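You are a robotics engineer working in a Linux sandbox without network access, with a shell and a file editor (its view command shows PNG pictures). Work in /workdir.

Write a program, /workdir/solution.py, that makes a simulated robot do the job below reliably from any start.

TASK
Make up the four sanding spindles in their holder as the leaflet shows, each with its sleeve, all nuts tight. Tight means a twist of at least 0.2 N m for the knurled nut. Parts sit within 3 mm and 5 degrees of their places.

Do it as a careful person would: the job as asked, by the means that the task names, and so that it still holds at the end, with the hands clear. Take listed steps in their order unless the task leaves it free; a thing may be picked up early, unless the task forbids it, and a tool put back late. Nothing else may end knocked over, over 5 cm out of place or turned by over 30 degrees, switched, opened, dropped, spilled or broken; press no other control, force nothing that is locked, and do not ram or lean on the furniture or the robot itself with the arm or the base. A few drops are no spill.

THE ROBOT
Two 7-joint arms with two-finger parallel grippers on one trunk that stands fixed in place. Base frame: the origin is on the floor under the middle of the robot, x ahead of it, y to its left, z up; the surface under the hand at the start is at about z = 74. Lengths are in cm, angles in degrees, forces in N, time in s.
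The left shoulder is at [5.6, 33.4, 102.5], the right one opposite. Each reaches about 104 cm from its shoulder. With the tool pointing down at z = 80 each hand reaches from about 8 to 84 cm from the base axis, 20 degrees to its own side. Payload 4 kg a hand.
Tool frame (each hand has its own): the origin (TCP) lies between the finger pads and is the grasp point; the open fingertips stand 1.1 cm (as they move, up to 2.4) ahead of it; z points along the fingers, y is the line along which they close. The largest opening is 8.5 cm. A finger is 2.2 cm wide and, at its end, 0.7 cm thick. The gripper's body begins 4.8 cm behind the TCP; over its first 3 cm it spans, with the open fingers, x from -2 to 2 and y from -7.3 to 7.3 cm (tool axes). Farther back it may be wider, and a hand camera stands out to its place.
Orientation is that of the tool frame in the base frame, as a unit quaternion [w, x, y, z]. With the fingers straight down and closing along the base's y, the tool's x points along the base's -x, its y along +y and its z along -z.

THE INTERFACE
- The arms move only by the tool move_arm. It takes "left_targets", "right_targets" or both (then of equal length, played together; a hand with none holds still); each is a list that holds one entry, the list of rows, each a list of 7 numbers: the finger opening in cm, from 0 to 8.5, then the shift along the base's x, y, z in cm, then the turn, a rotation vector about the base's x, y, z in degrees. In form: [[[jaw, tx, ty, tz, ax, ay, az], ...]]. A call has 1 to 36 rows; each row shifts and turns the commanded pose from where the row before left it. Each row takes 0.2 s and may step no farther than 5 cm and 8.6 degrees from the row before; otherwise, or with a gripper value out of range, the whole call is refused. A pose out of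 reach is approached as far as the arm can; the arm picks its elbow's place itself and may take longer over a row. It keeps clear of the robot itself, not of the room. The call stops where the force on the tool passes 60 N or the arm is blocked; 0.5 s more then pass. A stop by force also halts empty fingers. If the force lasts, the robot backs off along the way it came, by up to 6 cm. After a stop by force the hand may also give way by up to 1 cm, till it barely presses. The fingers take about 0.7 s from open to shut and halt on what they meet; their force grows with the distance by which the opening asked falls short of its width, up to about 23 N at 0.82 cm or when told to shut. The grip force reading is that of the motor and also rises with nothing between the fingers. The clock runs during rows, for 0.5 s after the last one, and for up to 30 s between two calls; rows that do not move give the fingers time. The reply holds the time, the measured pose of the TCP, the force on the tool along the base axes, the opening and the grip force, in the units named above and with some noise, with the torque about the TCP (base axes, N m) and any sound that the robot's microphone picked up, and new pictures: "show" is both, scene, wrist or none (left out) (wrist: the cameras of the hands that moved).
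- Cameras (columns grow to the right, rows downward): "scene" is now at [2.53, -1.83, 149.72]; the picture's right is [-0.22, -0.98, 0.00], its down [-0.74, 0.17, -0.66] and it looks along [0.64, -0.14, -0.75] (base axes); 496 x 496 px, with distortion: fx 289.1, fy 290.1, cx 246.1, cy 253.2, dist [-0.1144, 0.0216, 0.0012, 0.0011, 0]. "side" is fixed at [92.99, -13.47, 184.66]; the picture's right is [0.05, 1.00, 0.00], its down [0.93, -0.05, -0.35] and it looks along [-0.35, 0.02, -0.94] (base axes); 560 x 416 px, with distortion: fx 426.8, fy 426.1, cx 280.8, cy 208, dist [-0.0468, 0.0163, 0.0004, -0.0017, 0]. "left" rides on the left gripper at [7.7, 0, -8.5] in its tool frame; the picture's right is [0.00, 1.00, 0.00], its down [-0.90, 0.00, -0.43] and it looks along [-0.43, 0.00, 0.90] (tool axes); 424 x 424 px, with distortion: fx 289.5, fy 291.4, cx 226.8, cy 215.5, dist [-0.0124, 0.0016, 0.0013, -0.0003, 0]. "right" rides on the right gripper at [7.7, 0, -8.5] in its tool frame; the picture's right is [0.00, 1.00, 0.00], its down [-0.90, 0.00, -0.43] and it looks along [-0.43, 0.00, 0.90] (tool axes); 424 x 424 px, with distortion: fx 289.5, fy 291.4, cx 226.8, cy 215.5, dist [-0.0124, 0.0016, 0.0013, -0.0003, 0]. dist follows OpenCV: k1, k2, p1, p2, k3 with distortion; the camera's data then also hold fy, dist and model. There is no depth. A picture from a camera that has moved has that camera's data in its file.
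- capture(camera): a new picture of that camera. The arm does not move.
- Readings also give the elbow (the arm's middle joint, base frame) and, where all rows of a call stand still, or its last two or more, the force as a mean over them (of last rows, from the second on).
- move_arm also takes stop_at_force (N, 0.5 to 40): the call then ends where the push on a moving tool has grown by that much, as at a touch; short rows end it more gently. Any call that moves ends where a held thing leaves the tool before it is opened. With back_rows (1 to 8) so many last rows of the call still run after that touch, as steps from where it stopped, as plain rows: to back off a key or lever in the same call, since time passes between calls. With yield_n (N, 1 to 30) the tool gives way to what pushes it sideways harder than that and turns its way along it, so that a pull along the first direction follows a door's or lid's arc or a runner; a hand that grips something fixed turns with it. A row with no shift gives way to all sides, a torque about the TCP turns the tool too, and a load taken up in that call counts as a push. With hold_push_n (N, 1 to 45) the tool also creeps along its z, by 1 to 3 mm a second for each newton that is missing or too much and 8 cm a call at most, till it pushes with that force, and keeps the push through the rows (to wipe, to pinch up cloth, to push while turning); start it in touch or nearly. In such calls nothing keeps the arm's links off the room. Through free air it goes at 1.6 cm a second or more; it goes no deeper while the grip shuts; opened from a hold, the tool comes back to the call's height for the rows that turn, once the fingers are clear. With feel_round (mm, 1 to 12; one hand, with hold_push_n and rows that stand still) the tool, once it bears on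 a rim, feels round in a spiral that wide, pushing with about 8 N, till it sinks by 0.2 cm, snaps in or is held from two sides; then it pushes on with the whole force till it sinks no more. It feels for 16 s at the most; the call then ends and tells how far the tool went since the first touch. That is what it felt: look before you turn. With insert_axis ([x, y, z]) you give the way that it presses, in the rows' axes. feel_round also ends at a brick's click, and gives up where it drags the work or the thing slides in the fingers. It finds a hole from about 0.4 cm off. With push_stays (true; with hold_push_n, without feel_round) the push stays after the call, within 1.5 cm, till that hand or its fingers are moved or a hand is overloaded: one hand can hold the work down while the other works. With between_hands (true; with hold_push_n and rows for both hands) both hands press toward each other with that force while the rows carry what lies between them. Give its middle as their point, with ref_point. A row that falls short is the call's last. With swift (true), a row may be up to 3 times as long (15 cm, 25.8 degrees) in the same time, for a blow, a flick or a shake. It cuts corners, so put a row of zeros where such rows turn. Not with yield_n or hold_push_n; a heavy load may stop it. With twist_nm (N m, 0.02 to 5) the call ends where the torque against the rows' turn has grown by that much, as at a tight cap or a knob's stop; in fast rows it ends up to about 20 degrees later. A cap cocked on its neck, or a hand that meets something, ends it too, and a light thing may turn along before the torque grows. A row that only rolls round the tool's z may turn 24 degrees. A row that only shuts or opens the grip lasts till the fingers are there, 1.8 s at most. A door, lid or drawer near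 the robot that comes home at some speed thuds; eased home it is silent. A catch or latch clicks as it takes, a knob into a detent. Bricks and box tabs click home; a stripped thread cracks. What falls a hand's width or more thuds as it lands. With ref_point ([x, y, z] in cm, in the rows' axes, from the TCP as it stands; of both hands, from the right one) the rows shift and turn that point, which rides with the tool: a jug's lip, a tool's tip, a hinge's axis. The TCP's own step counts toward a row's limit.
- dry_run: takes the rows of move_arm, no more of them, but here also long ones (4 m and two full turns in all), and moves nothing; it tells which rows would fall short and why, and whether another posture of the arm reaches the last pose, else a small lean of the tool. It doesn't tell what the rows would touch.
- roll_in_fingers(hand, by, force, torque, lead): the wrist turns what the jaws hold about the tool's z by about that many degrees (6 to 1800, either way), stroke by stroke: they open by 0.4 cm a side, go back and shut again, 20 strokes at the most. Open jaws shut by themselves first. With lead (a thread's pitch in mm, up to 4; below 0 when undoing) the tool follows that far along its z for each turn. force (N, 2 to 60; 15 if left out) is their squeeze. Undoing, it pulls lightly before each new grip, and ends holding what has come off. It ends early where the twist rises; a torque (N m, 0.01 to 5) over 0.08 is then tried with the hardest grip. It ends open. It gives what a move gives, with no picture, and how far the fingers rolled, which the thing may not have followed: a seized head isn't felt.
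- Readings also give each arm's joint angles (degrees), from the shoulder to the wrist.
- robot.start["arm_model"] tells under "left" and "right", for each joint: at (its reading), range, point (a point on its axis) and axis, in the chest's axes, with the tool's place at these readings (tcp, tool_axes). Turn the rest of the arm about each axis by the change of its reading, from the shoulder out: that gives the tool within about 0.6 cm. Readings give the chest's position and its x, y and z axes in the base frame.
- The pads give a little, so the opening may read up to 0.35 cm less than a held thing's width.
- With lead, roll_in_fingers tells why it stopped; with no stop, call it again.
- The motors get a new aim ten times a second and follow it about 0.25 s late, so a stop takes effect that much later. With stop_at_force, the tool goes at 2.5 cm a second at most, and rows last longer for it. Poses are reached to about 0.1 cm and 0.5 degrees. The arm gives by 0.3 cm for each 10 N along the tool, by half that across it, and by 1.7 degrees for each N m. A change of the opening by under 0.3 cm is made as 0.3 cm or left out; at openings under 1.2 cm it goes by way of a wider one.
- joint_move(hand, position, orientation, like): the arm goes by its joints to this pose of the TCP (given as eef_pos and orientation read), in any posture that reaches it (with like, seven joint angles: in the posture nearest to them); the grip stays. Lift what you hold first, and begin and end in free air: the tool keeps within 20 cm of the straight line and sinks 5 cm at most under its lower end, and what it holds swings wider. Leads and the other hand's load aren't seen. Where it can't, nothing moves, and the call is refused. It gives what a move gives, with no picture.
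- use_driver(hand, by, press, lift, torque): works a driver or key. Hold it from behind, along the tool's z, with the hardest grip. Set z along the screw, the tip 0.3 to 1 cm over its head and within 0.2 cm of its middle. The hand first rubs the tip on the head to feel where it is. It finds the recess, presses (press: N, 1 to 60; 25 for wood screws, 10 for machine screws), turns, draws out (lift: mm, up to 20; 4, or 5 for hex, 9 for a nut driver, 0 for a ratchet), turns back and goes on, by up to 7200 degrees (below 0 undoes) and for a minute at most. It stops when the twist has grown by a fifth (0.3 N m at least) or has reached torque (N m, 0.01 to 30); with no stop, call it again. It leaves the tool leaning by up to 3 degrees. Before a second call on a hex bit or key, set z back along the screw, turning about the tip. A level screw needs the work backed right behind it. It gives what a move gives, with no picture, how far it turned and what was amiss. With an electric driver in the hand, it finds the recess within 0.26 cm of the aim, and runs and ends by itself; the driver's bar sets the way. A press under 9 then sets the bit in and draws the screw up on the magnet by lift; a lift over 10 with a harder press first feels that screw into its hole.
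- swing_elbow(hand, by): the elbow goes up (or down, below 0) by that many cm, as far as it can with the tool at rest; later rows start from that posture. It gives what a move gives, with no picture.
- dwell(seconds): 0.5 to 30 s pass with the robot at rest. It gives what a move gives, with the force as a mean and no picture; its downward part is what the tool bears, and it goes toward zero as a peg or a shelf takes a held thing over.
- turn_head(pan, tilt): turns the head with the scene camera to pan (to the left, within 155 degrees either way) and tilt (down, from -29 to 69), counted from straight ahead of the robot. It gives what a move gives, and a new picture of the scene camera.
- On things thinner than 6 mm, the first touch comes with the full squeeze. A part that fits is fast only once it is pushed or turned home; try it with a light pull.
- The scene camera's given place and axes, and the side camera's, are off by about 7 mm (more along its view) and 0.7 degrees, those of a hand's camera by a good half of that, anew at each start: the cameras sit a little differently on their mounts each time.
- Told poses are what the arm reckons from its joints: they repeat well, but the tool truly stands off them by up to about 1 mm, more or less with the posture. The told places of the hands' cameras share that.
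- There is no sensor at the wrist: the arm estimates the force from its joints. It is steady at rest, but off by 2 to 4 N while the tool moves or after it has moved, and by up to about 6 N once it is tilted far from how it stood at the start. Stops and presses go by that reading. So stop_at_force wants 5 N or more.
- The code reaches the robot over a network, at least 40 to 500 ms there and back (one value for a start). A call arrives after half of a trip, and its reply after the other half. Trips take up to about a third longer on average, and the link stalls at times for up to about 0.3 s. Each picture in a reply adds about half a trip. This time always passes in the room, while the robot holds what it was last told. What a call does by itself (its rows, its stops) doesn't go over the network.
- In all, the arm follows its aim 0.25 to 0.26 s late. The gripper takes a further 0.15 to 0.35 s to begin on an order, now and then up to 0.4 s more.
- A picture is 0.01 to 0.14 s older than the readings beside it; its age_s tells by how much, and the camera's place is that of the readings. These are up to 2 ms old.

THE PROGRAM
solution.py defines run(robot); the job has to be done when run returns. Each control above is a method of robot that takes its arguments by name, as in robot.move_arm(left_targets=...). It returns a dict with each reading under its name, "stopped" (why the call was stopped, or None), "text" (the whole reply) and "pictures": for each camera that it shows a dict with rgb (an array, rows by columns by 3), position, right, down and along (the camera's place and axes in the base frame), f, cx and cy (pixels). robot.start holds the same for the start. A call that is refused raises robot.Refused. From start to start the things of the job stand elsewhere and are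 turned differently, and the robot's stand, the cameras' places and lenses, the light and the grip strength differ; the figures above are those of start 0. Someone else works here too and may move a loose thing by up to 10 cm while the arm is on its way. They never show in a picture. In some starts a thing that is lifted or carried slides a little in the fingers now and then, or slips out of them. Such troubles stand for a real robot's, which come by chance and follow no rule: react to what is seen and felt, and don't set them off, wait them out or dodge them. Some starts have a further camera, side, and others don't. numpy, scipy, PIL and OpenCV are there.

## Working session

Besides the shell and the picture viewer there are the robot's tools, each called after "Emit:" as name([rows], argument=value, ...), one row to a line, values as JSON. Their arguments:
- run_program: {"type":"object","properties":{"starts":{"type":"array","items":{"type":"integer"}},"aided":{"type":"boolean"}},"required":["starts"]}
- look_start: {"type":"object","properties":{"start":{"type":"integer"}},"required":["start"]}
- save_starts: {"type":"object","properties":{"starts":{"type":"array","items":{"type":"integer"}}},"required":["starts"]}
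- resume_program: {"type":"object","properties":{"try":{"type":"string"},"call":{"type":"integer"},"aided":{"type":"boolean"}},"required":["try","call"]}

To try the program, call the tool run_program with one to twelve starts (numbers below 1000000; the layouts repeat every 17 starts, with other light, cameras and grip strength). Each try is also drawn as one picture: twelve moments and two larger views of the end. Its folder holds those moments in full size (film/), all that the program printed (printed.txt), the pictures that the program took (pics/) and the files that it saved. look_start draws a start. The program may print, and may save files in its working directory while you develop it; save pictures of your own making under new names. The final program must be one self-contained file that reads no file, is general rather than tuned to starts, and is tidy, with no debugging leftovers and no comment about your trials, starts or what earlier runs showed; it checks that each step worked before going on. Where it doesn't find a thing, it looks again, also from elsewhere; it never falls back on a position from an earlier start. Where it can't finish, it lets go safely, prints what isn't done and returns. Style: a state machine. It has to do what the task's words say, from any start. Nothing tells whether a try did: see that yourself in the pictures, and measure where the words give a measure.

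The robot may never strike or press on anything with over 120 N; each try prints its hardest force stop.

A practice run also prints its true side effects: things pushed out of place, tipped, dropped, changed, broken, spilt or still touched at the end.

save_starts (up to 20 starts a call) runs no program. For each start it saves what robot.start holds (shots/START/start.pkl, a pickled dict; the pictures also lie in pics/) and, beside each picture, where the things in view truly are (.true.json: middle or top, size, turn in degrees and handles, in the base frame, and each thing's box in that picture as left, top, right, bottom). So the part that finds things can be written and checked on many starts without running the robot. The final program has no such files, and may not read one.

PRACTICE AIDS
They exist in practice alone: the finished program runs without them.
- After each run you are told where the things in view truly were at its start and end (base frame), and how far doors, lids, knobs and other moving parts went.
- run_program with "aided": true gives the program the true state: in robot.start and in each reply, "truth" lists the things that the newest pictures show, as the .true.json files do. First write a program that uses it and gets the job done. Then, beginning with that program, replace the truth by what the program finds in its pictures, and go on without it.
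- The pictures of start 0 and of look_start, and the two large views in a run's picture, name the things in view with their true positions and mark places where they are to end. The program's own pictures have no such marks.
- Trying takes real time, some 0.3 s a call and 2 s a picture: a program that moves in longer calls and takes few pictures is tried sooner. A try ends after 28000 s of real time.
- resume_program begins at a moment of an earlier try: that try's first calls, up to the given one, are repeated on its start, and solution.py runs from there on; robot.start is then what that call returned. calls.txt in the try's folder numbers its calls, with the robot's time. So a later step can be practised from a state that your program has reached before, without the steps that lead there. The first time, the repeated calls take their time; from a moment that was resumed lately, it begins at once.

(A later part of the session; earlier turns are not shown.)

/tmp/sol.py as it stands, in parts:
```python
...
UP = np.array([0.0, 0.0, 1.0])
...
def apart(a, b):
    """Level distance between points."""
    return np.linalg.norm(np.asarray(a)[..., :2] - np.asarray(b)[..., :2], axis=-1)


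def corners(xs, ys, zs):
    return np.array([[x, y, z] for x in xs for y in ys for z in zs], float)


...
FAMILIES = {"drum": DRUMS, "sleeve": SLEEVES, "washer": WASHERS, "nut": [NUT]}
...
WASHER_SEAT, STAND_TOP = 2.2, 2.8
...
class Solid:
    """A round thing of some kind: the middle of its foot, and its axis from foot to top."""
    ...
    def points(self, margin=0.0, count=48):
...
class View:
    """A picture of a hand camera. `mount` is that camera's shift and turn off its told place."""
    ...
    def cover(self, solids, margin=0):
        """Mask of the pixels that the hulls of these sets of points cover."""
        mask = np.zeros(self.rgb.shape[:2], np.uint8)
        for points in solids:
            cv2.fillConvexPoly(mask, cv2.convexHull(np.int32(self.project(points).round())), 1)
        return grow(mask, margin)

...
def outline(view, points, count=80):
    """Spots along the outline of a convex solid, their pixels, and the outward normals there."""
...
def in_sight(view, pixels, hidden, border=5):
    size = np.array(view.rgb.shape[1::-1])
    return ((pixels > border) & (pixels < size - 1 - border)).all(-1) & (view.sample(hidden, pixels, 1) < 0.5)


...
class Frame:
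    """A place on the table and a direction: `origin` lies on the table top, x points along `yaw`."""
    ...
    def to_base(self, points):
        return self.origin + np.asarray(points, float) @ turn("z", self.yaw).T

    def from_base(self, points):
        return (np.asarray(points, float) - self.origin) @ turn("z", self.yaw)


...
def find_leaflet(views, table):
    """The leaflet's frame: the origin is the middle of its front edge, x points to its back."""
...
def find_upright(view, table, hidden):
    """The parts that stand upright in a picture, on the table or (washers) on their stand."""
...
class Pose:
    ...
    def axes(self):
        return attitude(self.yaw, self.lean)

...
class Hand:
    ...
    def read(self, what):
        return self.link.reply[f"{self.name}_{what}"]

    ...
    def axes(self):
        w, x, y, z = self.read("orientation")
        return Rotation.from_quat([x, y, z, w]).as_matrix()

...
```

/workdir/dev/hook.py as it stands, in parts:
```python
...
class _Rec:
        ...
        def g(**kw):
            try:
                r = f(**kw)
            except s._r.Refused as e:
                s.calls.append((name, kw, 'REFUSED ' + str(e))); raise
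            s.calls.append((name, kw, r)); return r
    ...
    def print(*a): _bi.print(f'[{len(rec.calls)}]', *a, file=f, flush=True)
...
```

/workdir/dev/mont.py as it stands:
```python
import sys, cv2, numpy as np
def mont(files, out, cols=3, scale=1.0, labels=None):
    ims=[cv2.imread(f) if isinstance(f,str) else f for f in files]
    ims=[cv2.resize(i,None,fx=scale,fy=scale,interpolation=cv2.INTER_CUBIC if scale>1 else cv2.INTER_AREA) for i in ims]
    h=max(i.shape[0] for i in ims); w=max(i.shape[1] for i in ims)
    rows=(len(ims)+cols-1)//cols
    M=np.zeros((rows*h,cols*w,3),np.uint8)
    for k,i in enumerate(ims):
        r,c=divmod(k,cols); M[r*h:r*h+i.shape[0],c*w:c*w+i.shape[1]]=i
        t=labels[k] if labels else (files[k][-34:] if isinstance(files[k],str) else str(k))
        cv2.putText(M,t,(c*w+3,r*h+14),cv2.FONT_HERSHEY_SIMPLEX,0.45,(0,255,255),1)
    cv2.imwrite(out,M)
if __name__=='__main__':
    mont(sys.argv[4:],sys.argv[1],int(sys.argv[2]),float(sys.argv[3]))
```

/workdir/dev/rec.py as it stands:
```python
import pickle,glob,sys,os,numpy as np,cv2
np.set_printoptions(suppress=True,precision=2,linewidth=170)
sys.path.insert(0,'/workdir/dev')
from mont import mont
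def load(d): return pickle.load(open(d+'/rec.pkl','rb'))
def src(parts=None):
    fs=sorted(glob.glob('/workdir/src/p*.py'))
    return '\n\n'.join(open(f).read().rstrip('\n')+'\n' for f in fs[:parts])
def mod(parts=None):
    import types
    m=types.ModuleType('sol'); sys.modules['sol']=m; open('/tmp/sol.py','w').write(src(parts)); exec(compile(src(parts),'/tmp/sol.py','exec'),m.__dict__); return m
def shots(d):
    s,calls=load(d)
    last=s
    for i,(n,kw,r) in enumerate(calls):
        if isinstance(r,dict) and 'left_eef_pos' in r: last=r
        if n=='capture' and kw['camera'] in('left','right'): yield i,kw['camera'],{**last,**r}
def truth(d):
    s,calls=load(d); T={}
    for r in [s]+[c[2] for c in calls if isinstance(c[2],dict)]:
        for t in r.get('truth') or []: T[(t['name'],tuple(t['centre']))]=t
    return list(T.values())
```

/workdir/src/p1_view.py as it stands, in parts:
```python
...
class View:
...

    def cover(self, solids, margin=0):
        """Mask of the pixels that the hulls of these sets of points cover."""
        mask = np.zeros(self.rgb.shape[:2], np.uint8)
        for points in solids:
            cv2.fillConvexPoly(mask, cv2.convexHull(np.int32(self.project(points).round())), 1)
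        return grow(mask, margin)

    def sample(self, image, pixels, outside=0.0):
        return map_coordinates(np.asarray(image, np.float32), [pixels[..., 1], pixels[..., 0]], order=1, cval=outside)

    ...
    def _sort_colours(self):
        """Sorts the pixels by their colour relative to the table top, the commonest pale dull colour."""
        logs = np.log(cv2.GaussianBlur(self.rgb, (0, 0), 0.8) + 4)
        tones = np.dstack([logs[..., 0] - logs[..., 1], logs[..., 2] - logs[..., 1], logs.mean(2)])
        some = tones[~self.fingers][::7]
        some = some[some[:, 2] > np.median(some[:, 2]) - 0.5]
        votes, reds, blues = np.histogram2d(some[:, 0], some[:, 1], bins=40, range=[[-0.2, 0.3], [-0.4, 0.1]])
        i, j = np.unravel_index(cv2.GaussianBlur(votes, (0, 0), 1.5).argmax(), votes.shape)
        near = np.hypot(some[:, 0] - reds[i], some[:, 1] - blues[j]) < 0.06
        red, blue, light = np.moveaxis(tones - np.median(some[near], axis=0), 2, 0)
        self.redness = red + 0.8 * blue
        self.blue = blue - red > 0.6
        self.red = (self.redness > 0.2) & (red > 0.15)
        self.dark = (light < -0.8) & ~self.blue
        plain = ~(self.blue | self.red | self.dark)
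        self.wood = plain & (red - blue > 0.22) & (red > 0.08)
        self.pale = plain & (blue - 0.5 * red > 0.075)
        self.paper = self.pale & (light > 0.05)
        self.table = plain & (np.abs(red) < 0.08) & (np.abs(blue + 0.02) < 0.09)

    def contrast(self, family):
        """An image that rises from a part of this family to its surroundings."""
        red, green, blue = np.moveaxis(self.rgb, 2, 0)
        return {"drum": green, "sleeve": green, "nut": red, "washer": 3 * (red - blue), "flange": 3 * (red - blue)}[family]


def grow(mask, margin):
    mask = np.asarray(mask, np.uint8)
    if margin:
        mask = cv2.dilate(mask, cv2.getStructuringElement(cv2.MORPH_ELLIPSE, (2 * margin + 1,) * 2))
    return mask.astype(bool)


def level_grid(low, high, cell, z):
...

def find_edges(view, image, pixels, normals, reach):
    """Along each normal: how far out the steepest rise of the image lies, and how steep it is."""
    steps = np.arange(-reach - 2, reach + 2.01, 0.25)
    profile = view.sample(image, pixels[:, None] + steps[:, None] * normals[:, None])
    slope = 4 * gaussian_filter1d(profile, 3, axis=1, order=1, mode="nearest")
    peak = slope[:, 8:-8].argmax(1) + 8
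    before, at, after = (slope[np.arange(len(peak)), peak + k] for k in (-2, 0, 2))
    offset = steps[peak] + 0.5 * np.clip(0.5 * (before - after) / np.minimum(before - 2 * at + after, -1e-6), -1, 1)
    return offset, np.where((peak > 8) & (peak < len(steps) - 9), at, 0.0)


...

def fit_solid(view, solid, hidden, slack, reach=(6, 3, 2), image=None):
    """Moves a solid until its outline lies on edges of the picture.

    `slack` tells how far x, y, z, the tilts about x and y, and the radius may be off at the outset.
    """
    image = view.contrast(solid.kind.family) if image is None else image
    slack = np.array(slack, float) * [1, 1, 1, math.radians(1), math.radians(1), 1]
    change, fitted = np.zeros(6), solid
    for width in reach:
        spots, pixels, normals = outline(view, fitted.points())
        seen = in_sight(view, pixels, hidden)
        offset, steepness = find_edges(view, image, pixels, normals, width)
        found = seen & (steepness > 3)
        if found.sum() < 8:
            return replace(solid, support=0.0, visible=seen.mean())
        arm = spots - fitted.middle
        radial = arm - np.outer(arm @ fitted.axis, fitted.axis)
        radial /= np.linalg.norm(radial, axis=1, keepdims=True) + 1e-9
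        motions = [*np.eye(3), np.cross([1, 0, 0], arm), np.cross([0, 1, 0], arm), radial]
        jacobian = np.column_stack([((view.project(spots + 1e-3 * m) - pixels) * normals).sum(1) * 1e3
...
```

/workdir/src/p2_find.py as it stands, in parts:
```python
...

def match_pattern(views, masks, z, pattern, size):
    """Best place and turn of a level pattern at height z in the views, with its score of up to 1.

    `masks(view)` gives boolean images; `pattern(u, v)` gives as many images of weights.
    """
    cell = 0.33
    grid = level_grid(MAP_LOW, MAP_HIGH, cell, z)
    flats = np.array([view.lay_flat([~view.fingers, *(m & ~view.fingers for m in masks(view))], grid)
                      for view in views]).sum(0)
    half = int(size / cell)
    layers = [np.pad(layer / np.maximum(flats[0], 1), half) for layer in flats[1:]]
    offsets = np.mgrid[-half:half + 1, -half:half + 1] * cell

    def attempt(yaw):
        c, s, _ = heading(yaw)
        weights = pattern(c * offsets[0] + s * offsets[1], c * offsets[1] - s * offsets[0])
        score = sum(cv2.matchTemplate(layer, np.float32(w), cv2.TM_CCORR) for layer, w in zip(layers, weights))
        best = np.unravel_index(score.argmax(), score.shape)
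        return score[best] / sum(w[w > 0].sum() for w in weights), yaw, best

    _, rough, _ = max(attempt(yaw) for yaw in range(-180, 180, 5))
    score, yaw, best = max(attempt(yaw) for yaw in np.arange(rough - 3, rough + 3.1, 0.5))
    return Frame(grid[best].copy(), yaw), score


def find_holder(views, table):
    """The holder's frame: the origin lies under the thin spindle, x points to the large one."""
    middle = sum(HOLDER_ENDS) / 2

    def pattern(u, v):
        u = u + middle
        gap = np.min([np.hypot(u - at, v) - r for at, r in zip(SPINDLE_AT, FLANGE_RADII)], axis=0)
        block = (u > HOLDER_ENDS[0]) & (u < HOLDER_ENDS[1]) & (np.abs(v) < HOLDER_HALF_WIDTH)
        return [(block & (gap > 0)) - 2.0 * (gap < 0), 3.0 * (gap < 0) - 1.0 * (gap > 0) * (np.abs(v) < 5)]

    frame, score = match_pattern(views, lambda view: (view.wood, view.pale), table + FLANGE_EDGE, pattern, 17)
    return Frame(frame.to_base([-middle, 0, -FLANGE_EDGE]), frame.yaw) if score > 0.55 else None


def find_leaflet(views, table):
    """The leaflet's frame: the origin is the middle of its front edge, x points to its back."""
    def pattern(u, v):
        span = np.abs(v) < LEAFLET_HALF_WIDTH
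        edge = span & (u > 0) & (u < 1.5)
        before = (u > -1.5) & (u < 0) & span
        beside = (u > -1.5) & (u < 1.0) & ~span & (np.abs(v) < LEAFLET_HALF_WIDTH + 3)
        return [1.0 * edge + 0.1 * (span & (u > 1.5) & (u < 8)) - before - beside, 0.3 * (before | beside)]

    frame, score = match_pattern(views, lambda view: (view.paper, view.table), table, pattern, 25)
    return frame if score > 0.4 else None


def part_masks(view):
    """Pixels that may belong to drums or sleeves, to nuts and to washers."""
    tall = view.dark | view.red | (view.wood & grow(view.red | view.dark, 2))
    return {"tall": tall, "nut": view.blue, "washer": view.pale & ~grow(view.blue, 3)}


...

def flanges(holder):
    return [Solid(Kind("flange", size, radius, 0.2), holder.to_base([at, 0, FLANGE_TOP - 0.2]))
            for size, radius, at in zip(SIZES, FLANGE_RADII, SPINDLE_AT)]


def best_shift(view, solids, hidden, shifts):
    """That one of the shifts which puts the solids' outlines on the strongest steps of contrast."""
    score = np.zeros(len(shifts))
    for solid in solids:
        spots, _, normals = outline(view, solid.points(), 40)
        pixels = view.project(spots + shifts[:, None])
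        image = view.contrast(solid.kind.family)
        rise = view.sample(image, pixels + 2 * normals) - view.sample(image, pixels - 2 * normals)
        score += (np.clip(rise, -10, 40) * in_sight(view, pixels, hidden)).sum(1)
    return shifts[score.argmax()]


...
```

```bash
cd /workdir && cat > dev/v3.py <<'EOF'
from rec import *
import time
S=mod()
CAL=pickle.load(open('/workdir/dev/cal008.pkl','rb'))
def views(d):
    o,y,M=CAL[d]; vs=[S.View(r['pictures'][h],r[h+'_eef_pos'],r[h+'_opening'],M[h]) for i,h,r in shots(d)]
    return vs,S.Frame(o,y)
def hidden(v,H,L):
    bl=[H.to_base(S.corners(S.HOLDER_ENDS,(-4.25,4.25),(0,3.1))),H.to_base(S.corners((-6.5,31),(-1.4,1.4),(0,.6)))]
    bl+=[H.to_base(S.corners((a-.7,a+.7),(-.7,.7),(3,9.6))) for a in S.SPINDLE_AT]
    if L: bl.append(L.to_base(np.r_[S.corners((0,20),(-21,21),(0,)),S.corners((13,),(-21,21),(26.5,))]))
    return v.fingers|v.cover(bl,1)
def work(d):
    out=[];E=[];miss=[]
    vs,H=views(d); z=H.origin[2]; L=S.find_leaflet(vs[:5],z); T=truth(d)
    lt=[t for t in T if 'leaf' in t['name']][0]
    out.append(f"{d[-7:]} leaflet {L and L.from_base(lt['centre'])[:2]} {L and L.yaw-lt['yaw']-90}")
    T=[t for t in T if 'stand' not in t['name'] and 'leaf' not in t['name']]; seen=[0]*len(T)
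    for k,v in enumerate(vs):
        hid=hidden(v,H,L); got=set()
        for s in S.find_upright(v,z,hid):
            j=min(range(len(T)),key=lambda j:S.apart(T[j]['centre'],s.foot)); t=T[j]; e=S.apart(t['centre'],s.foot)
            if e<.8 and s.kind.family in t['name'] and s.kind.size in t['name']:
                seen[j]+=k<5; got.add(j); r=(s.foot-v.eye)[:2]; er=s.foot[:2]-t['centre'][:2]
                E.append((str(s.kind),v.eye[2]-z,np.linalg.norm(r),er@r/np.linalg.norm(r),e,s.grown,s.support,s.visible))
            else: out.append(f"   FALSE {k} {s.kind} {s.foot} {s.grown:.2f} {s.support:.2f} {s.visible:.2f} {t['name']} {e:.1f}")
        for j,t in enumerate(T):
            kind=[q for f in S.FAMILIES.values() for q in f if q.family in t['name'] and q.size in t['name']][0]
            s=S.Solid(kind,np.array([*t['centre'][:2],t['foot_top_z'][0]])); px=S.outline(v,s.points())[1]
            if j not in got and S.in_sight(v,px,hid).mean()>.8:
                c=np.int32(np.clip(px.mean(0),50,374)); miss.append((v.rgb[c[1]-50:c[1]+50,c[0]-50:c[0]+50,::-1].astype(np.uint8),f'{d[-2:]}/{k} {kind}'))
    out+=[f"   never {t['name']} {t['centre']}" for t,n in zip(T,seen) if not n]
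    return out,E,miss
if __name__=='__main__':
    from multiprocessing import Pool
    cv2.setNumThreads(1)
    R=Pool(2).map(work,sorted(CAL)); E=sum((r[1] for r in R),[]); miss=sum((r[2] for r in R),[])
    for r in R: print('\n'.join(r[0]))
    pickle.dump(E,open('/workdir/dev/E.pkl','wb'))
    for n in sorted(set(e[0] for e in E)):
        A=np.array([e[1:] for e in E if e[0]==n]); c=A[:,0]<32; tg=A[:,1]/A[:,0]
        print(f'{n:14s} n {len(A)} err {np.percentile(A[:,3],[50,95,100])} close {np.percentile(A[c,3],[50,100])} grown far {A[~c,4].mean():+.3f} close {A[c,4].mean():+.3f}±{A[c,4].std():.3f} radial fit {np.polyfit(tg,A[:,2],1)} sup {np.percentile(A[:,5],[5,50])}')
    print(len(E),len(miss))
    if miss: mont([m[0] for m in miss[:48]],'/workdir/dev/m.png',12,1.5,[m[1] for m in miss[:48]])
EOF
time python3 dev/v3.py
```

```text
_start1 leaflet [9.39 0.91] -0.5
   never large sanding sleeve [67.3, -56.5, 76.5]
start10 leaflet [ 9.38 -0.56] 0.5
   FALSE 0 medium drum [ 59.02 -53.03  74.33] 0.19 0.78 1.00 large sanding sleeve 0.8
   never medium sanding sleeve [71.8, -50.8, 76.5]
   never large sanding sleeve [58.7, -52.3, 76.5]
start12 leaflet [9.4  0.48] 0.0
   FALSE 4 large washer [66.11 18.31 74.08] 0.09 0.99 0.86 large washer 1.6
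   never medium sanding sleeve [72.7, -44.6, 76.5]
   never large sanding sleeve [73.2, -24.9, 76.5]
   never knurled nut [52.2, -13.8, 74.7]
start13 leaflet [ 9.47 -0.1 ] 0.0
   FALSE 0 small drum [ 82.12 -78.19  74.17] 0.01 0.64 1.00 large rubber drum 26.0
   FALSE 5 medium washer [43.81 14.28 74.17] -0.06 0.92 0.80 medium washer 3.0
   never small sanding sleeve [30.2, -22.8, 76.5]
   never large sanding sleeve [67.3, -28.8, 76.5]
   never knurled nut [46.9, -20.7, 74.7]
   never knurled nut [35.0, 16.8, 74.7]
start15 leaflet [-69.93  14.27] -72.5
   FALSE 0 small drum [ 85.22 -74.91  74.12] -0.20 0.68 1.00 large sanding sleeve 20.6
   never large sanding sleeve [73.5, -58.0, 76.5]
   never knurled nut [34.0, -3.7, 74.7]
start16 leaflet [ 9.52 -0.14] -0.5
   never medium sanding sleeve [79.1, -49.7, 76.5]
   never large sanding sleeve [70.2, -42.0, 76.5]
   never knurled nut [56.3, -12.4, 74.7]
_start3 leaflet [ 9.54 -0.28] 0.0
   never thin sanding sleeve [28.6, 18.7, 76.5]
   never medium sanding sleeve [30.3, -26.8, 76.5]
   never large sanding sleeve [67.3, -27.2, 76.5]
_start5 leaflet [ 9.37 -0.21] 0.0
   FALSE 4 large drum [ 73.21 -18.77  74.21] -0.20 0.69 1.00 large sanding sleeve 0.6
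   never large sanding sleeve [73.8, -18.8, 76.5]
_start6 leaflet [ 9.41 -0.26] 0.5
   never medium sanding sleeve [70.8, -15.7, 76.5]
_start7 leaflet [9.49 0.04] 0.0
   FALSE 4 large washer [66.67 17.9  74.07] 0.07 0.97 1.00 large washer 1.5
   never large sanding sleeve [71.6, -20.1, 76.5]
_start8 leaflet [9.49 0.53] -0.5
   FALSE 3 medium drum [ 71.71 -35.15  74.1 ] 0.07 0.65 1.00 large sanding sleeve 1.0
   never large sanding sleeve [72.7, -35.1, 76.5]
_start9 leaflet [ 9.31 -0.1 ] 0.0
   never medium sanding sleeve [75.4, -63.5, 76.5]
large drum     n 31 err [0.09 0.19 0.3 ] close [0.1 0.3] grown far -0.029 close -0.028±0.011 radial fit [-0.04 -0.03] sup [1. 1.]
large sleeve   n 17 err [0.06 0.2  0.21] close [0.06 0.2 ] grown far -0.033 close +0.018±0.015 radial fit [-0.09 -0.01] sup [0.72 0.9 ]Traceback (most recent call last):
  File "/workdir/dev/v3.py", line 42, in <module>
    print(f'{n:14s} n {len(A)} err {np.percentile(A[:,3],[50,95,100])} close {np.percentile(A[c,3],[50,100])} grown far {A[~c,4].mean():+.3f} close {A[c,4].mean():+.3f}±{A[c,4].std():.3f} radial fit {np.polyfit(tg,A[:,2],1)} sup {np.percentile(A[:,5],[5,50])}')
                                                                              ~~~~~~~~~~~~~^^^^^^^^^^^^^^^^^
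    return _quantile_unchecked(
        a, q, axis, out, overwrite_input, method, keepdims, weights)
    return _ureduce(a,
                    func=_quantile_ureduce_func,
    ...<5 lines>...
                    overwrite_input=overwrite_input,
                    method=method)
    r = func(a, **kwargs)
    result = _quantile(arr,
                       quantiles=q,
    ...<2 lines>...
                       out=out,
                       weights=wgt)
    slices_having_nans = np.isnan(arr[-1, ...])
                                  ~~~^^^^^^^^^
IndexError: index -1 is out of bounds for axis 0 with size 0

real	1m21.370s
user	2m8.548s
sys	0m14.816s
```

View /workdir/dev/m.png

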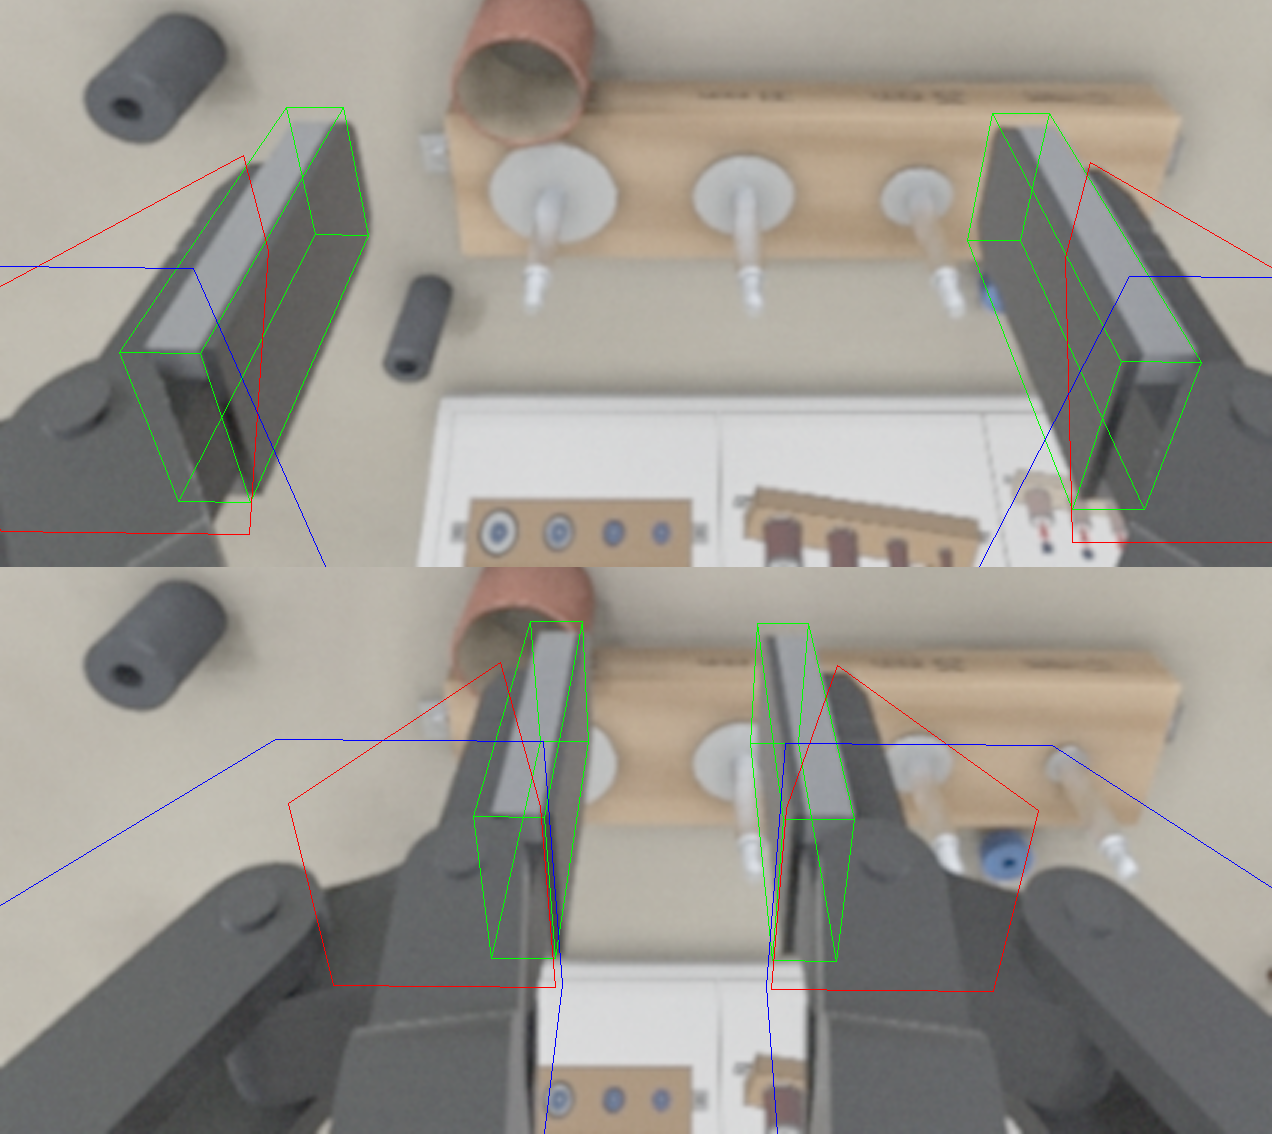

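```bash
cd /workdir && python3 - <<'EOF'
s=open('dev/v3.py').read()
s=s.replace("c=A[:,0]<32;","c=A[:,0]<32; c[0]=True;")
s=s.replace("    print(len(E),len(miss))\n","").replace("    pickle.dump(E,","    print(len(E),len(miss)); os.system('rm -f /workdir/dev/m.png')\n    pickle.dump(E,")
open('dev/v3.py','w').write(s)
EOF
python3 dev/v3.py | tail -13
```

```text
   never medium sanding sleeve [75.4, -63.5, 76.5]
478 102
large drum     n 31 err [0.09 0.19 0.3 ] close [0.09 0.3 ] grown far -0.029 close -0.028±0.010 radial fit [-0.04 -0.03] sup [1. 1.]
large sleeve   n 17 err [0.06 0.2  0.21] close [0.06 0.2 ] grown far -0.033 close +0.018±0.015 radial fit [-0.09 -0.01] sup [0.72 0.9 ]
large washer   n 23 err [0.07 0.19 0.25] close [0.07 0.07] grown far -0.013 close +0.022±0.000 radial fit [ 0.09 -0.03] sup [0.89 1.  ]
medium drum    n 32 err [0.09 0.17 0.22] close [0.11 0.16] grown far -0.024 close -0.026±0.012 radial fit [-0.08 -0.02] sup [0.86 1.  ]
medium sleeve  n 20 err [0.09 0.17 0.17] close [0.07 0.17] grown far -0.027 close +0.002±0.026 radial fit [-0.12 -0.02] sup [0.71 0.91]
medium washer  n 35 err [0.07 0.14 0.15] close [0.08 0.15] grown far -0.012 close -0.065±0.038 radial fit [ 0.12 -0.05] sup [0.94 1.  ]
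nut            n 186 err [0.14 0.27 0.4 ] close [0.17 0.4 ] grown far -0.022 close -0.041±0.029 radial fit [-0.14 -0.01] sup [0.68 0.95]
small drum     n 39 err [0.08 0.3  0.36] close [0.08 0.36] grown far -0.026 close -0.024±0.009 radial fit [-0.26  0.08] sup [1. 1.]
small sleeve   n 18 err [0.19 0.33 0.37] close [0.17 0.26] grown far -0.030 close +0.005±0.001 radial fit [-0.07 -0.14] sup [0.81 0.91]
small washer   n 34 err [0.09 0.17 0.22] close [0.12 0.22] grown far -0.017 close -0.058±0.067 radial fit [ 0.18 -0.05] sup [0.96 1.  ]
thin sleeve    n 43 err [0.14 0.3  0.41] close [0.1  0.19] grown far -0.028 close -0.008±0.036 radial fit [-0.14 -0.06] sup [0.71 0.94]
```

View /workdir/dev/m.png

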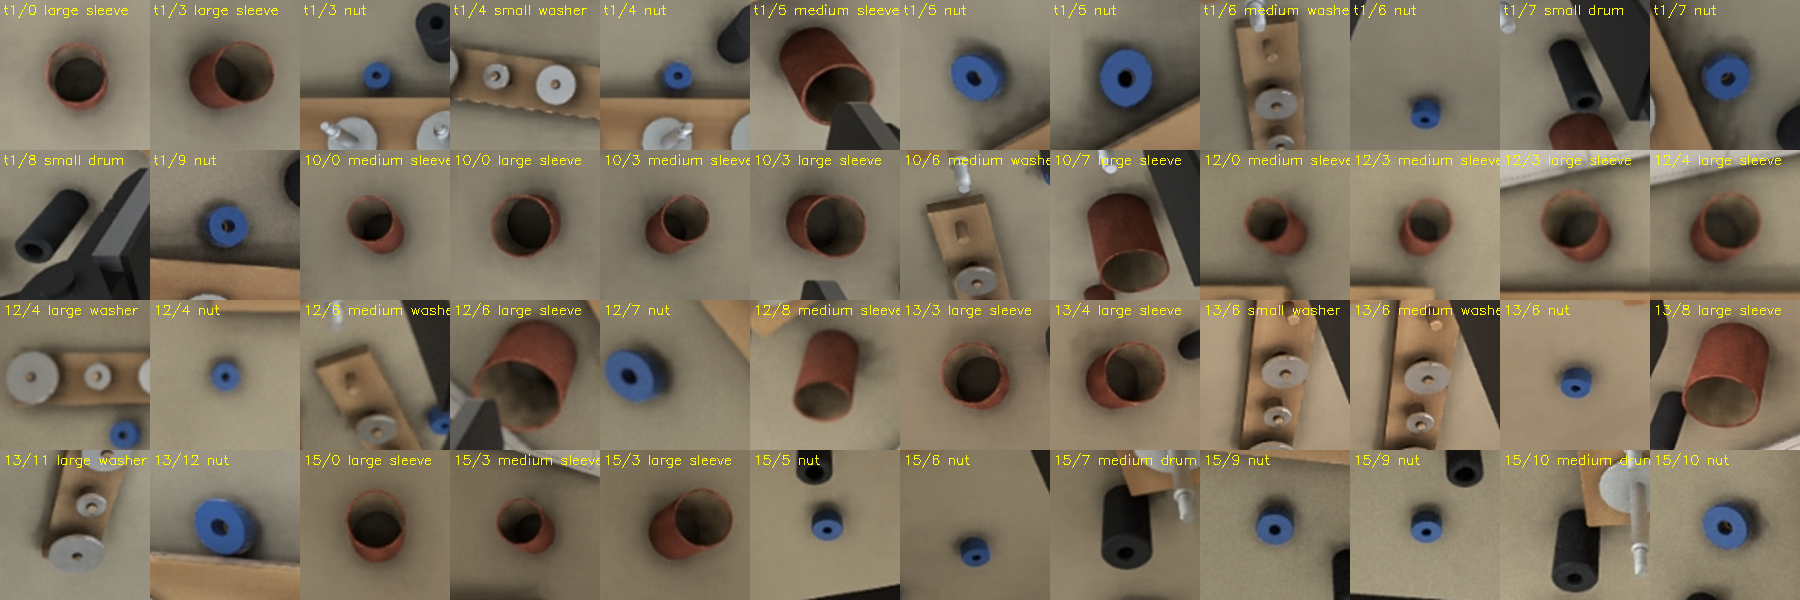

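```bash
cd /workdir && ls runs/00[456]*/*ash*.pkl runs/006*/wt*; python3 - <<'EOF'
import sys; sys.path.insert(0,'dev')
from rec import *
fs=sorted(glob.glob('runs/00[456]*/*ash*.pkl')+glob.glob('runs/006*/wtable.pkl'))
fs=[f for f in fs if any(k in f for k in('above','wtable','grip','r_up'))][:6]
A=[];B=[]
for f in fs:
    im=pickle.load(open(f,'rb'))['pic']['rgb'].astype(np.float32)[110:360,100:350]
    A.append(im[...,::-1].astype(np.uint8)); g=cv2.GaussianBlur(im,(0,0),.8); c=np.log((g[...,0]+4)/(g[...,2]+4)); c=(c-np.median(c))*600+128
    B.append(cv2.cvtColor(np.clip(c,0,255).astype(np.uint8),cv2.COLOR_GRAY2BGR))
mont(A+B,'dev/m.png',len(A),1.2,[f[5:8]+f[15:] for f in fs]*2)
EOF
```

```text
runs/004_start9/large washer_above.pkl
runs/004_start9/large washer_done.pkl
runs/004_start9/large washer_grip.pkl
runs/004_start9/large washer_over.pkl
runs/004_start9/large washer_up.pkl
runs/006_start9/large washer_done.pkl
runs/006_start9/large washer_grip.pkl
runs/006_start9/large washer_over.pkl
runs/006_start9/large washer_up.pkl
runs/006_start9/wtable.pkl
runs/006_start9/wtable_up.pkl
```

View /workdir/dev/m.png

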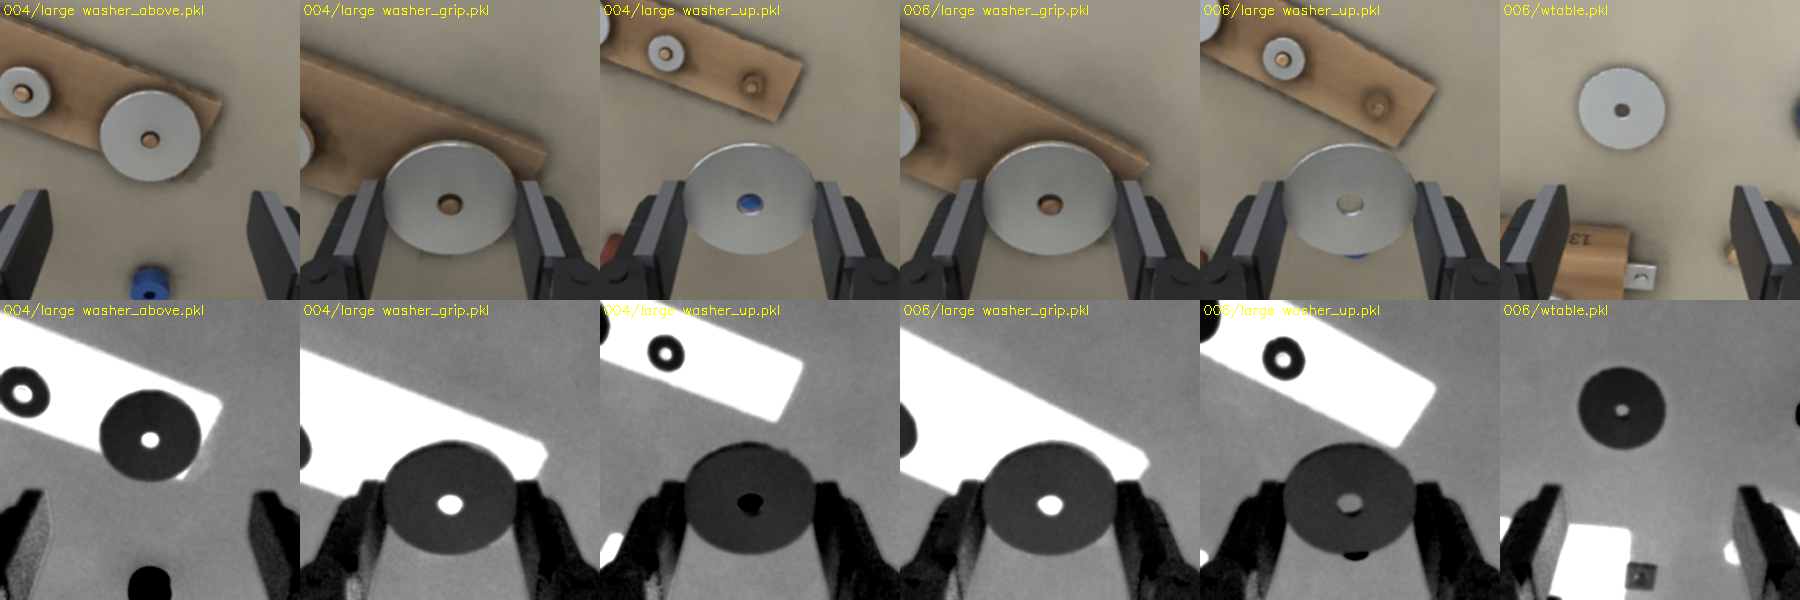

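```bash
cd /workdir && python3 - <<'EOF'
s=open('src/p1_view.py').read()
a=s.index("    def contrast(self"); b=s.index("def grow(")
s=s[:a]+'''    def contrast(self, family):
        """Images of which one at least rises from a part of this family to its surroundings."""
        red, green, blue = np.moveaxis(self.rgb, 2, 0)
        if family == "drum":
            return [green]
        if family == "sleeve":
            return [2.25 * green - red - blue]
        if family == "washer":
            return [3 * (red - blue), -0.4 * green]
        return [(3 if family == "flange" else 1) * (red - blue)]


'''+s[b:]
s=s.replace('''    def cover(self''','''    def onto(self, pixels, z):
        """Where the rays through these pixels meet the level z; rays that are too flat are cut short."""
        matrix = np.array([[self.focus[0], 0, self.centre[0]], [0, self.focus[1], self.centre[1]], [0, 0, 1]])
        flat = cv2.undistortPoints(np.asarray(pixels, float).reshape(-1, 1, 2), matrix, self.dist)[:, 0]
        rays = np.c_[flat, np.ones(len(flat))] @ self.axes.T
        return self.eye + rays * (self.eye[2] - z) / np.maximum(-rays[:, 2:], 0.2)

    def cover(self''')
s=s.replace('''def find_edges(view, image, pixels, normals, reach):
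    """Along each normal: how far out the steepest rise of the image lies, and how steep it is."""
    steps = np.arange(-reach - 2, reach + 2.01, 0.25)
    profile = view.sample(image, pixels[:, None] + steps[:, None] * normals[:, None])
    slope = 4 * gaussian_filter1d(profile, 3, axis=1, order=1, mode="nearest")
''','''def find_edges(view, images, pixels, normals, reach):
    """Along each normal: how far out the steepest rise of the images lies, and how steep it is."""
    steps = np.arange(-reach - 2, reach + 2.01, 0.25)
    profiles = [view.sample(image, pixels[:, None] + steps[:, None] * normals[:, None]) for image in images]
    slope = 4 * gaussian_filter1d(profiles, 3, axis=2, order=1, mode="nearest").max(0)
''')
s=s.replace("reach=(6, 3, 2), image=None):","reach=(4, 3, 2)):").replace("    image = view.contrast(solid.kind.family) if image is None else image\n","    images = view.contrast(solid.kind.family)\n").replace("find_edges(view, image, pixels, normals, width)","find_edges(view, images, pixels, normals, width)")
s=s.replace("        self.redness = red + 0.8 * blue\n        self.blue = blue - red > 0.6\n        self.red = (self.redness > 0.2) & (red > 0.15)\n        self.dark = (light < -0.8) & ~self.blue\n        plain = ~(self.blue | self.red | self.dark)\n",
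"        self.blue = blue - red > 0.6\n        self.red = (red + 0.8 * blue > 0.08) & (red > 0.07)\n        self.dark = (light < -0.8) & ~self.blue\n        plain = ~(self.blue | self.dark | (red + 0.8 * blue > 0.2))\n")
open('src/p1_view.py','w').write(s)

s=open('src/p2_find.py').read()
a=s.index("def part_masks("); b=s.index("def flanges(")
s=s[:a]+'''def blobs(view, family, hidden):
    """Contours of the patches that have the colour of this family."""
    if family == "drum":
        mask = view.dark & ~grow(view.red, 1)
    elif family == "sleeve":
        mask = cv2.morphologyEx(np.uint8(view.red), cv2.MORPH_CLOSE, np.ones((3, 3))) > 0
    else:
        mask = view.blue if family == "nut" else view.pale & ~grow(view.blue, 3)
    contours, _ = cv2.findContours(np.uint8(mask & ~hidden), cv2.RETR_EXTERNAL, cv2.CHAIN_APPROX_NONE)
    contours = [c for c in contours if len(c) > 16]
    if family == "sleeve":      # the thin far rim may show with gaps
        contours += [cv2.convexHull(c) for c in contours]
    return [c[:, 0] for c in contours]


def inscribed(view, contour, low, high):
    """Feet and radii of the widest upright cylinders between two levels that fit inside a contour."""
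    cell = 0.08
    shapes = [view.onto(contour, z)[:, :2] for z in (low, high)]
    start = shapes[0].min(0) - 2 * cell
    size = np.int32((shapes[0].max(0) - start) / cell) + 3
    if size.max() * cell > 45 or apart(start, view.eye) > 2 * (view.eye[2] - low):
        return []
    room = np.inf
    for shape in shapes:
        pad = 50
        canvas = np.zeros(size + 2 * pad, np.uint8)
        cv2.fillPoly(canvas, [np.int32(((shape - start) / cell + pad).round())[:, ::-1]], 1)
        room = np.minimum(room, cv2.distanceTransform(canvas, cv2.DIST_L2, 5)[pad:-pad, pad:-pad] * cell)
    room = cv2.GaussianBlur(room, (0, 0), 1)
    found = []
    for peak in sorted(np.argwhere((room > 0.45) & (room < 3.3) & (room == maximum_filter(room, 19))), key=lambda p: -room[tuple(p)]):
        foot = np.r_[start + peak * cell, low]
        if all(apart(foot, other) > radius for other, radius in found):
            found.append((foot, room[tuple(peak)]))
    return found


def colour_fits(view, solid, hidden):
    """Whether the pixels just inside the outline look like this part, and those outside like the bench."""
    _, pixels, normals = outline(view, solid.points())
    seen = in_sight(view, pixels, hidden)
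    own = {"drum": view.dark & ~view.red, "sleeve": view.red, "nut": view.blue, "washer": view.pale}[solid.kind.family]
    return (seen.sum() >= 8 and view.sample(own, (pixels - 1.5 * normals)[seen]).mean() > 0.6
            and view.sample(view.table | view.wood, (pixels + 5 * normals)[seen]).mean() > 0.4)


def on_stand(view, washer):
    """Whether the wood of the stand lies round the washer, or its peg shows in the bore."""
    _, pixels, normals = outline(view, washer.points())
    return view.sample(view.wood, pixels + 4 * normals).mean() > 0.1


def find_upright(view, table, hidden):
    """The parts that stand upright in a picture, on the table or (washers) on their stand."""
    found = []
    for family, seat in (("drum", 0), ("sleeve", 0), ("nut", 0), ("washer", 0), ("washer", WASHER_SEAT)):
        kinds, z = FAMILIES[family], table + seat
        collar = 0.5 if family == "nut" else 0.0
        for contour in blobs(view, family, hidden):
            for foot, radius in inscribed(view, contour, z + collar, z + kinds[0].height):
                solid = nearest_size(Solid(kinds[0], foot - collar * UP), radius)
                if abs(solid.grown) > 0.6:
                    continue
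                solid = fit_solid(view, solid, hidden, (0.5, 0.5, 0, 0, 0, 0.5))
                solid = nearest_size(solid, solid.kind.radius + solid.grown)
                if (abs(solid.grown) < 0.22 and solid.support > 0.65 and solid.visible > 0.55
                        and colour_fits(view, solid, hidden)
                        and (family != "washer" or on_stand(view, solid) == (seat > 0))):
                    found.append(solid)
    kept = []
    for solid in sorted(found, key=lambda s: -s.support * s.visible * s.kind.radius):
        if all(apart(solid.foot, other.foot) > 0.8 * (solid.kind.radius + other.kind.radius) for other in kept):
            kept.append(solid)
    return kept


def nearest_size(solid, radius):
    kind = min(FAMILIES[solid.kind.family], key=lambda k: abs(k.radius - radius))
    return replace(solid, kind=kind, grown=radius - kind.radius)


'''+s[b:]
s=s.replace('''        image = view.contrast(solid.kind.family)
        rise = view.sample(image, pixels + 2 * normals) - view.sample(image, pixels - 2 * normals)
''','''        rise = np.max([view.sample(image, pixels + 2 * normals) - view.sample(image, pixels - 2 * normals)
                       for image in view.contrast(solid.kind.family)], axis=0)
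''')
s=s.replace("def match_pattern(views, masks, z, pattern, size):","def match_pattern(views, masks, z, pattern, size, widest_turn):").replace("range(-180, 180, 5)","range(-widest_turn, widest_turn, 5)").replace("pattern, 17)","pattern, 17, 180)").replace("pattern, 25)","pattern, 25, 50)")
open('src/p2_find.py','w').write(s)
EOF
time python3 dev/v3.py
```

```text
_start1 leaflet [9.39 0.91] -0.5
start10 leaflet [ 9.38 -0.56] 0.5
start12 leaflet [9.4  0.48] 0.0
   FALSE 4 large washer [66.12 18.31 74.08] 0.10 0.99 0.86 large washer 1.6
start13 leaflet [ 9.47 -0.1 ] 0.0
   FALSE 11 large washer [46.13 27.12 74.17] 0.20 0.85 1.00 large washer 3.5
   never small sanding sleeve [30.2, -22.8, 76.5]
   never knurled nut [35.0, 16.8, 74.7]
start15 leaflet [9.37 0.02] 0.5
   FALSE 2 large washer [77.14 35.23 74.12] 0.07 0.96 0.56 large washer 1.9
   never knurled nut [34.0, -3.7, 74.7]
start16 leaflet [ 9.52 -0.14] -0.5
_start3 leaflet [ 9.54 -0.28] 0.0
   never thin sanding sleeve [28.6, 18.7, 76.5]
   never medium sanding sleeve [30.3, -26.8, 76.5]
_start5 leaflet [ 9.37 -0.21] 0.0
_start6 leaflet [ 9.41 -0.26] 0.5
_start7 leaflet [9.49 0.04] 0.0
   FALSE 4 large washer [66.68 17.88 74.07] 0.08 0.97 1.00 large washer 1.5
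_start8 leaflet [9.49 0.53] -0.5
_start9 leaflet [ 9.31 -0.1 ] 0.0
552 39
large drum     n 31 err [0.09 0.19 0.3 ] close [0.09 0.3 ] grown far -0.029 close -0.028±0.010 radial fit [-0.04 -0.03] sup [1. 1.]
large sleeve   n 56 err [0.06 0.22 0.33] close [0.06 0.33] grown far +0.051 close +0.024±0.015 radial fit [-0.17  0.04] sup [0.94 1.  ]
large washer   n 23 err [0.08 0.19 0.26] close [0.07 0.07] grown far -0.014 close +0.018±0.000 radial fit [ 0.09 -0.03] sup [0.95 1.  ]
medium drum    n 32 err [0.09 0.21 0.41] close [0.11 0.41] grown far -0.025 close -0.031±0.017 radial fit [-0.11 -0.01] sup [0.95 1.  ]
medium sleeve  n 39 err [0.07 0.25 0.33] close [0.07 0.33] grown far +0.044 close +0.010±0.037 radial fit [-0.15  0.04] sup [0.95 1.  ]
medium washer  n 42 err [0.07 0.15 0.27] close [0.08 0.27] grown far -0.012 close -0.079±0.026 radial fit [-0.05  0.02] sup [0.81 1.  ]
nut            n 195 err [0.11 0.25 0.36] close [0.13 0.36] grown far -0.096 close -0.071±0.034 radial fit [-0.18  0.07] sup [0.78 1.  ]
small drum     n 40 err [0.07 0.24 0.33] close [0.07 0.33] grown far -0.026 close -0.024±0.009 radial fit [-0.09  0.01] sup [1. 1.]
small sleeve   n 18 err [0.14 0.28 0.33] close [0.12 0.2 ] grown far +0.009 close +0.015±0.004 radial fit [-0.12 -0.05] sup [0.99 1.  ]
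small washer   n 33 err [0.08 0.15 0.2 ] close [0.01 0.01] grown far -0.015 close +0.009±0.000 radial fit [ 0.13 -0.04] sup [0.99 1.  ]
thin sleeve    n 43 err [0.06 0.16 0.26] close [0.05 0.16] grown far +0.008 close +0.017±0.007 radial fit [-0.13  0.01] sup [0.98 1.  ]
real	0m13.170s
user	0m22.506s
sys	0m0.527s
```

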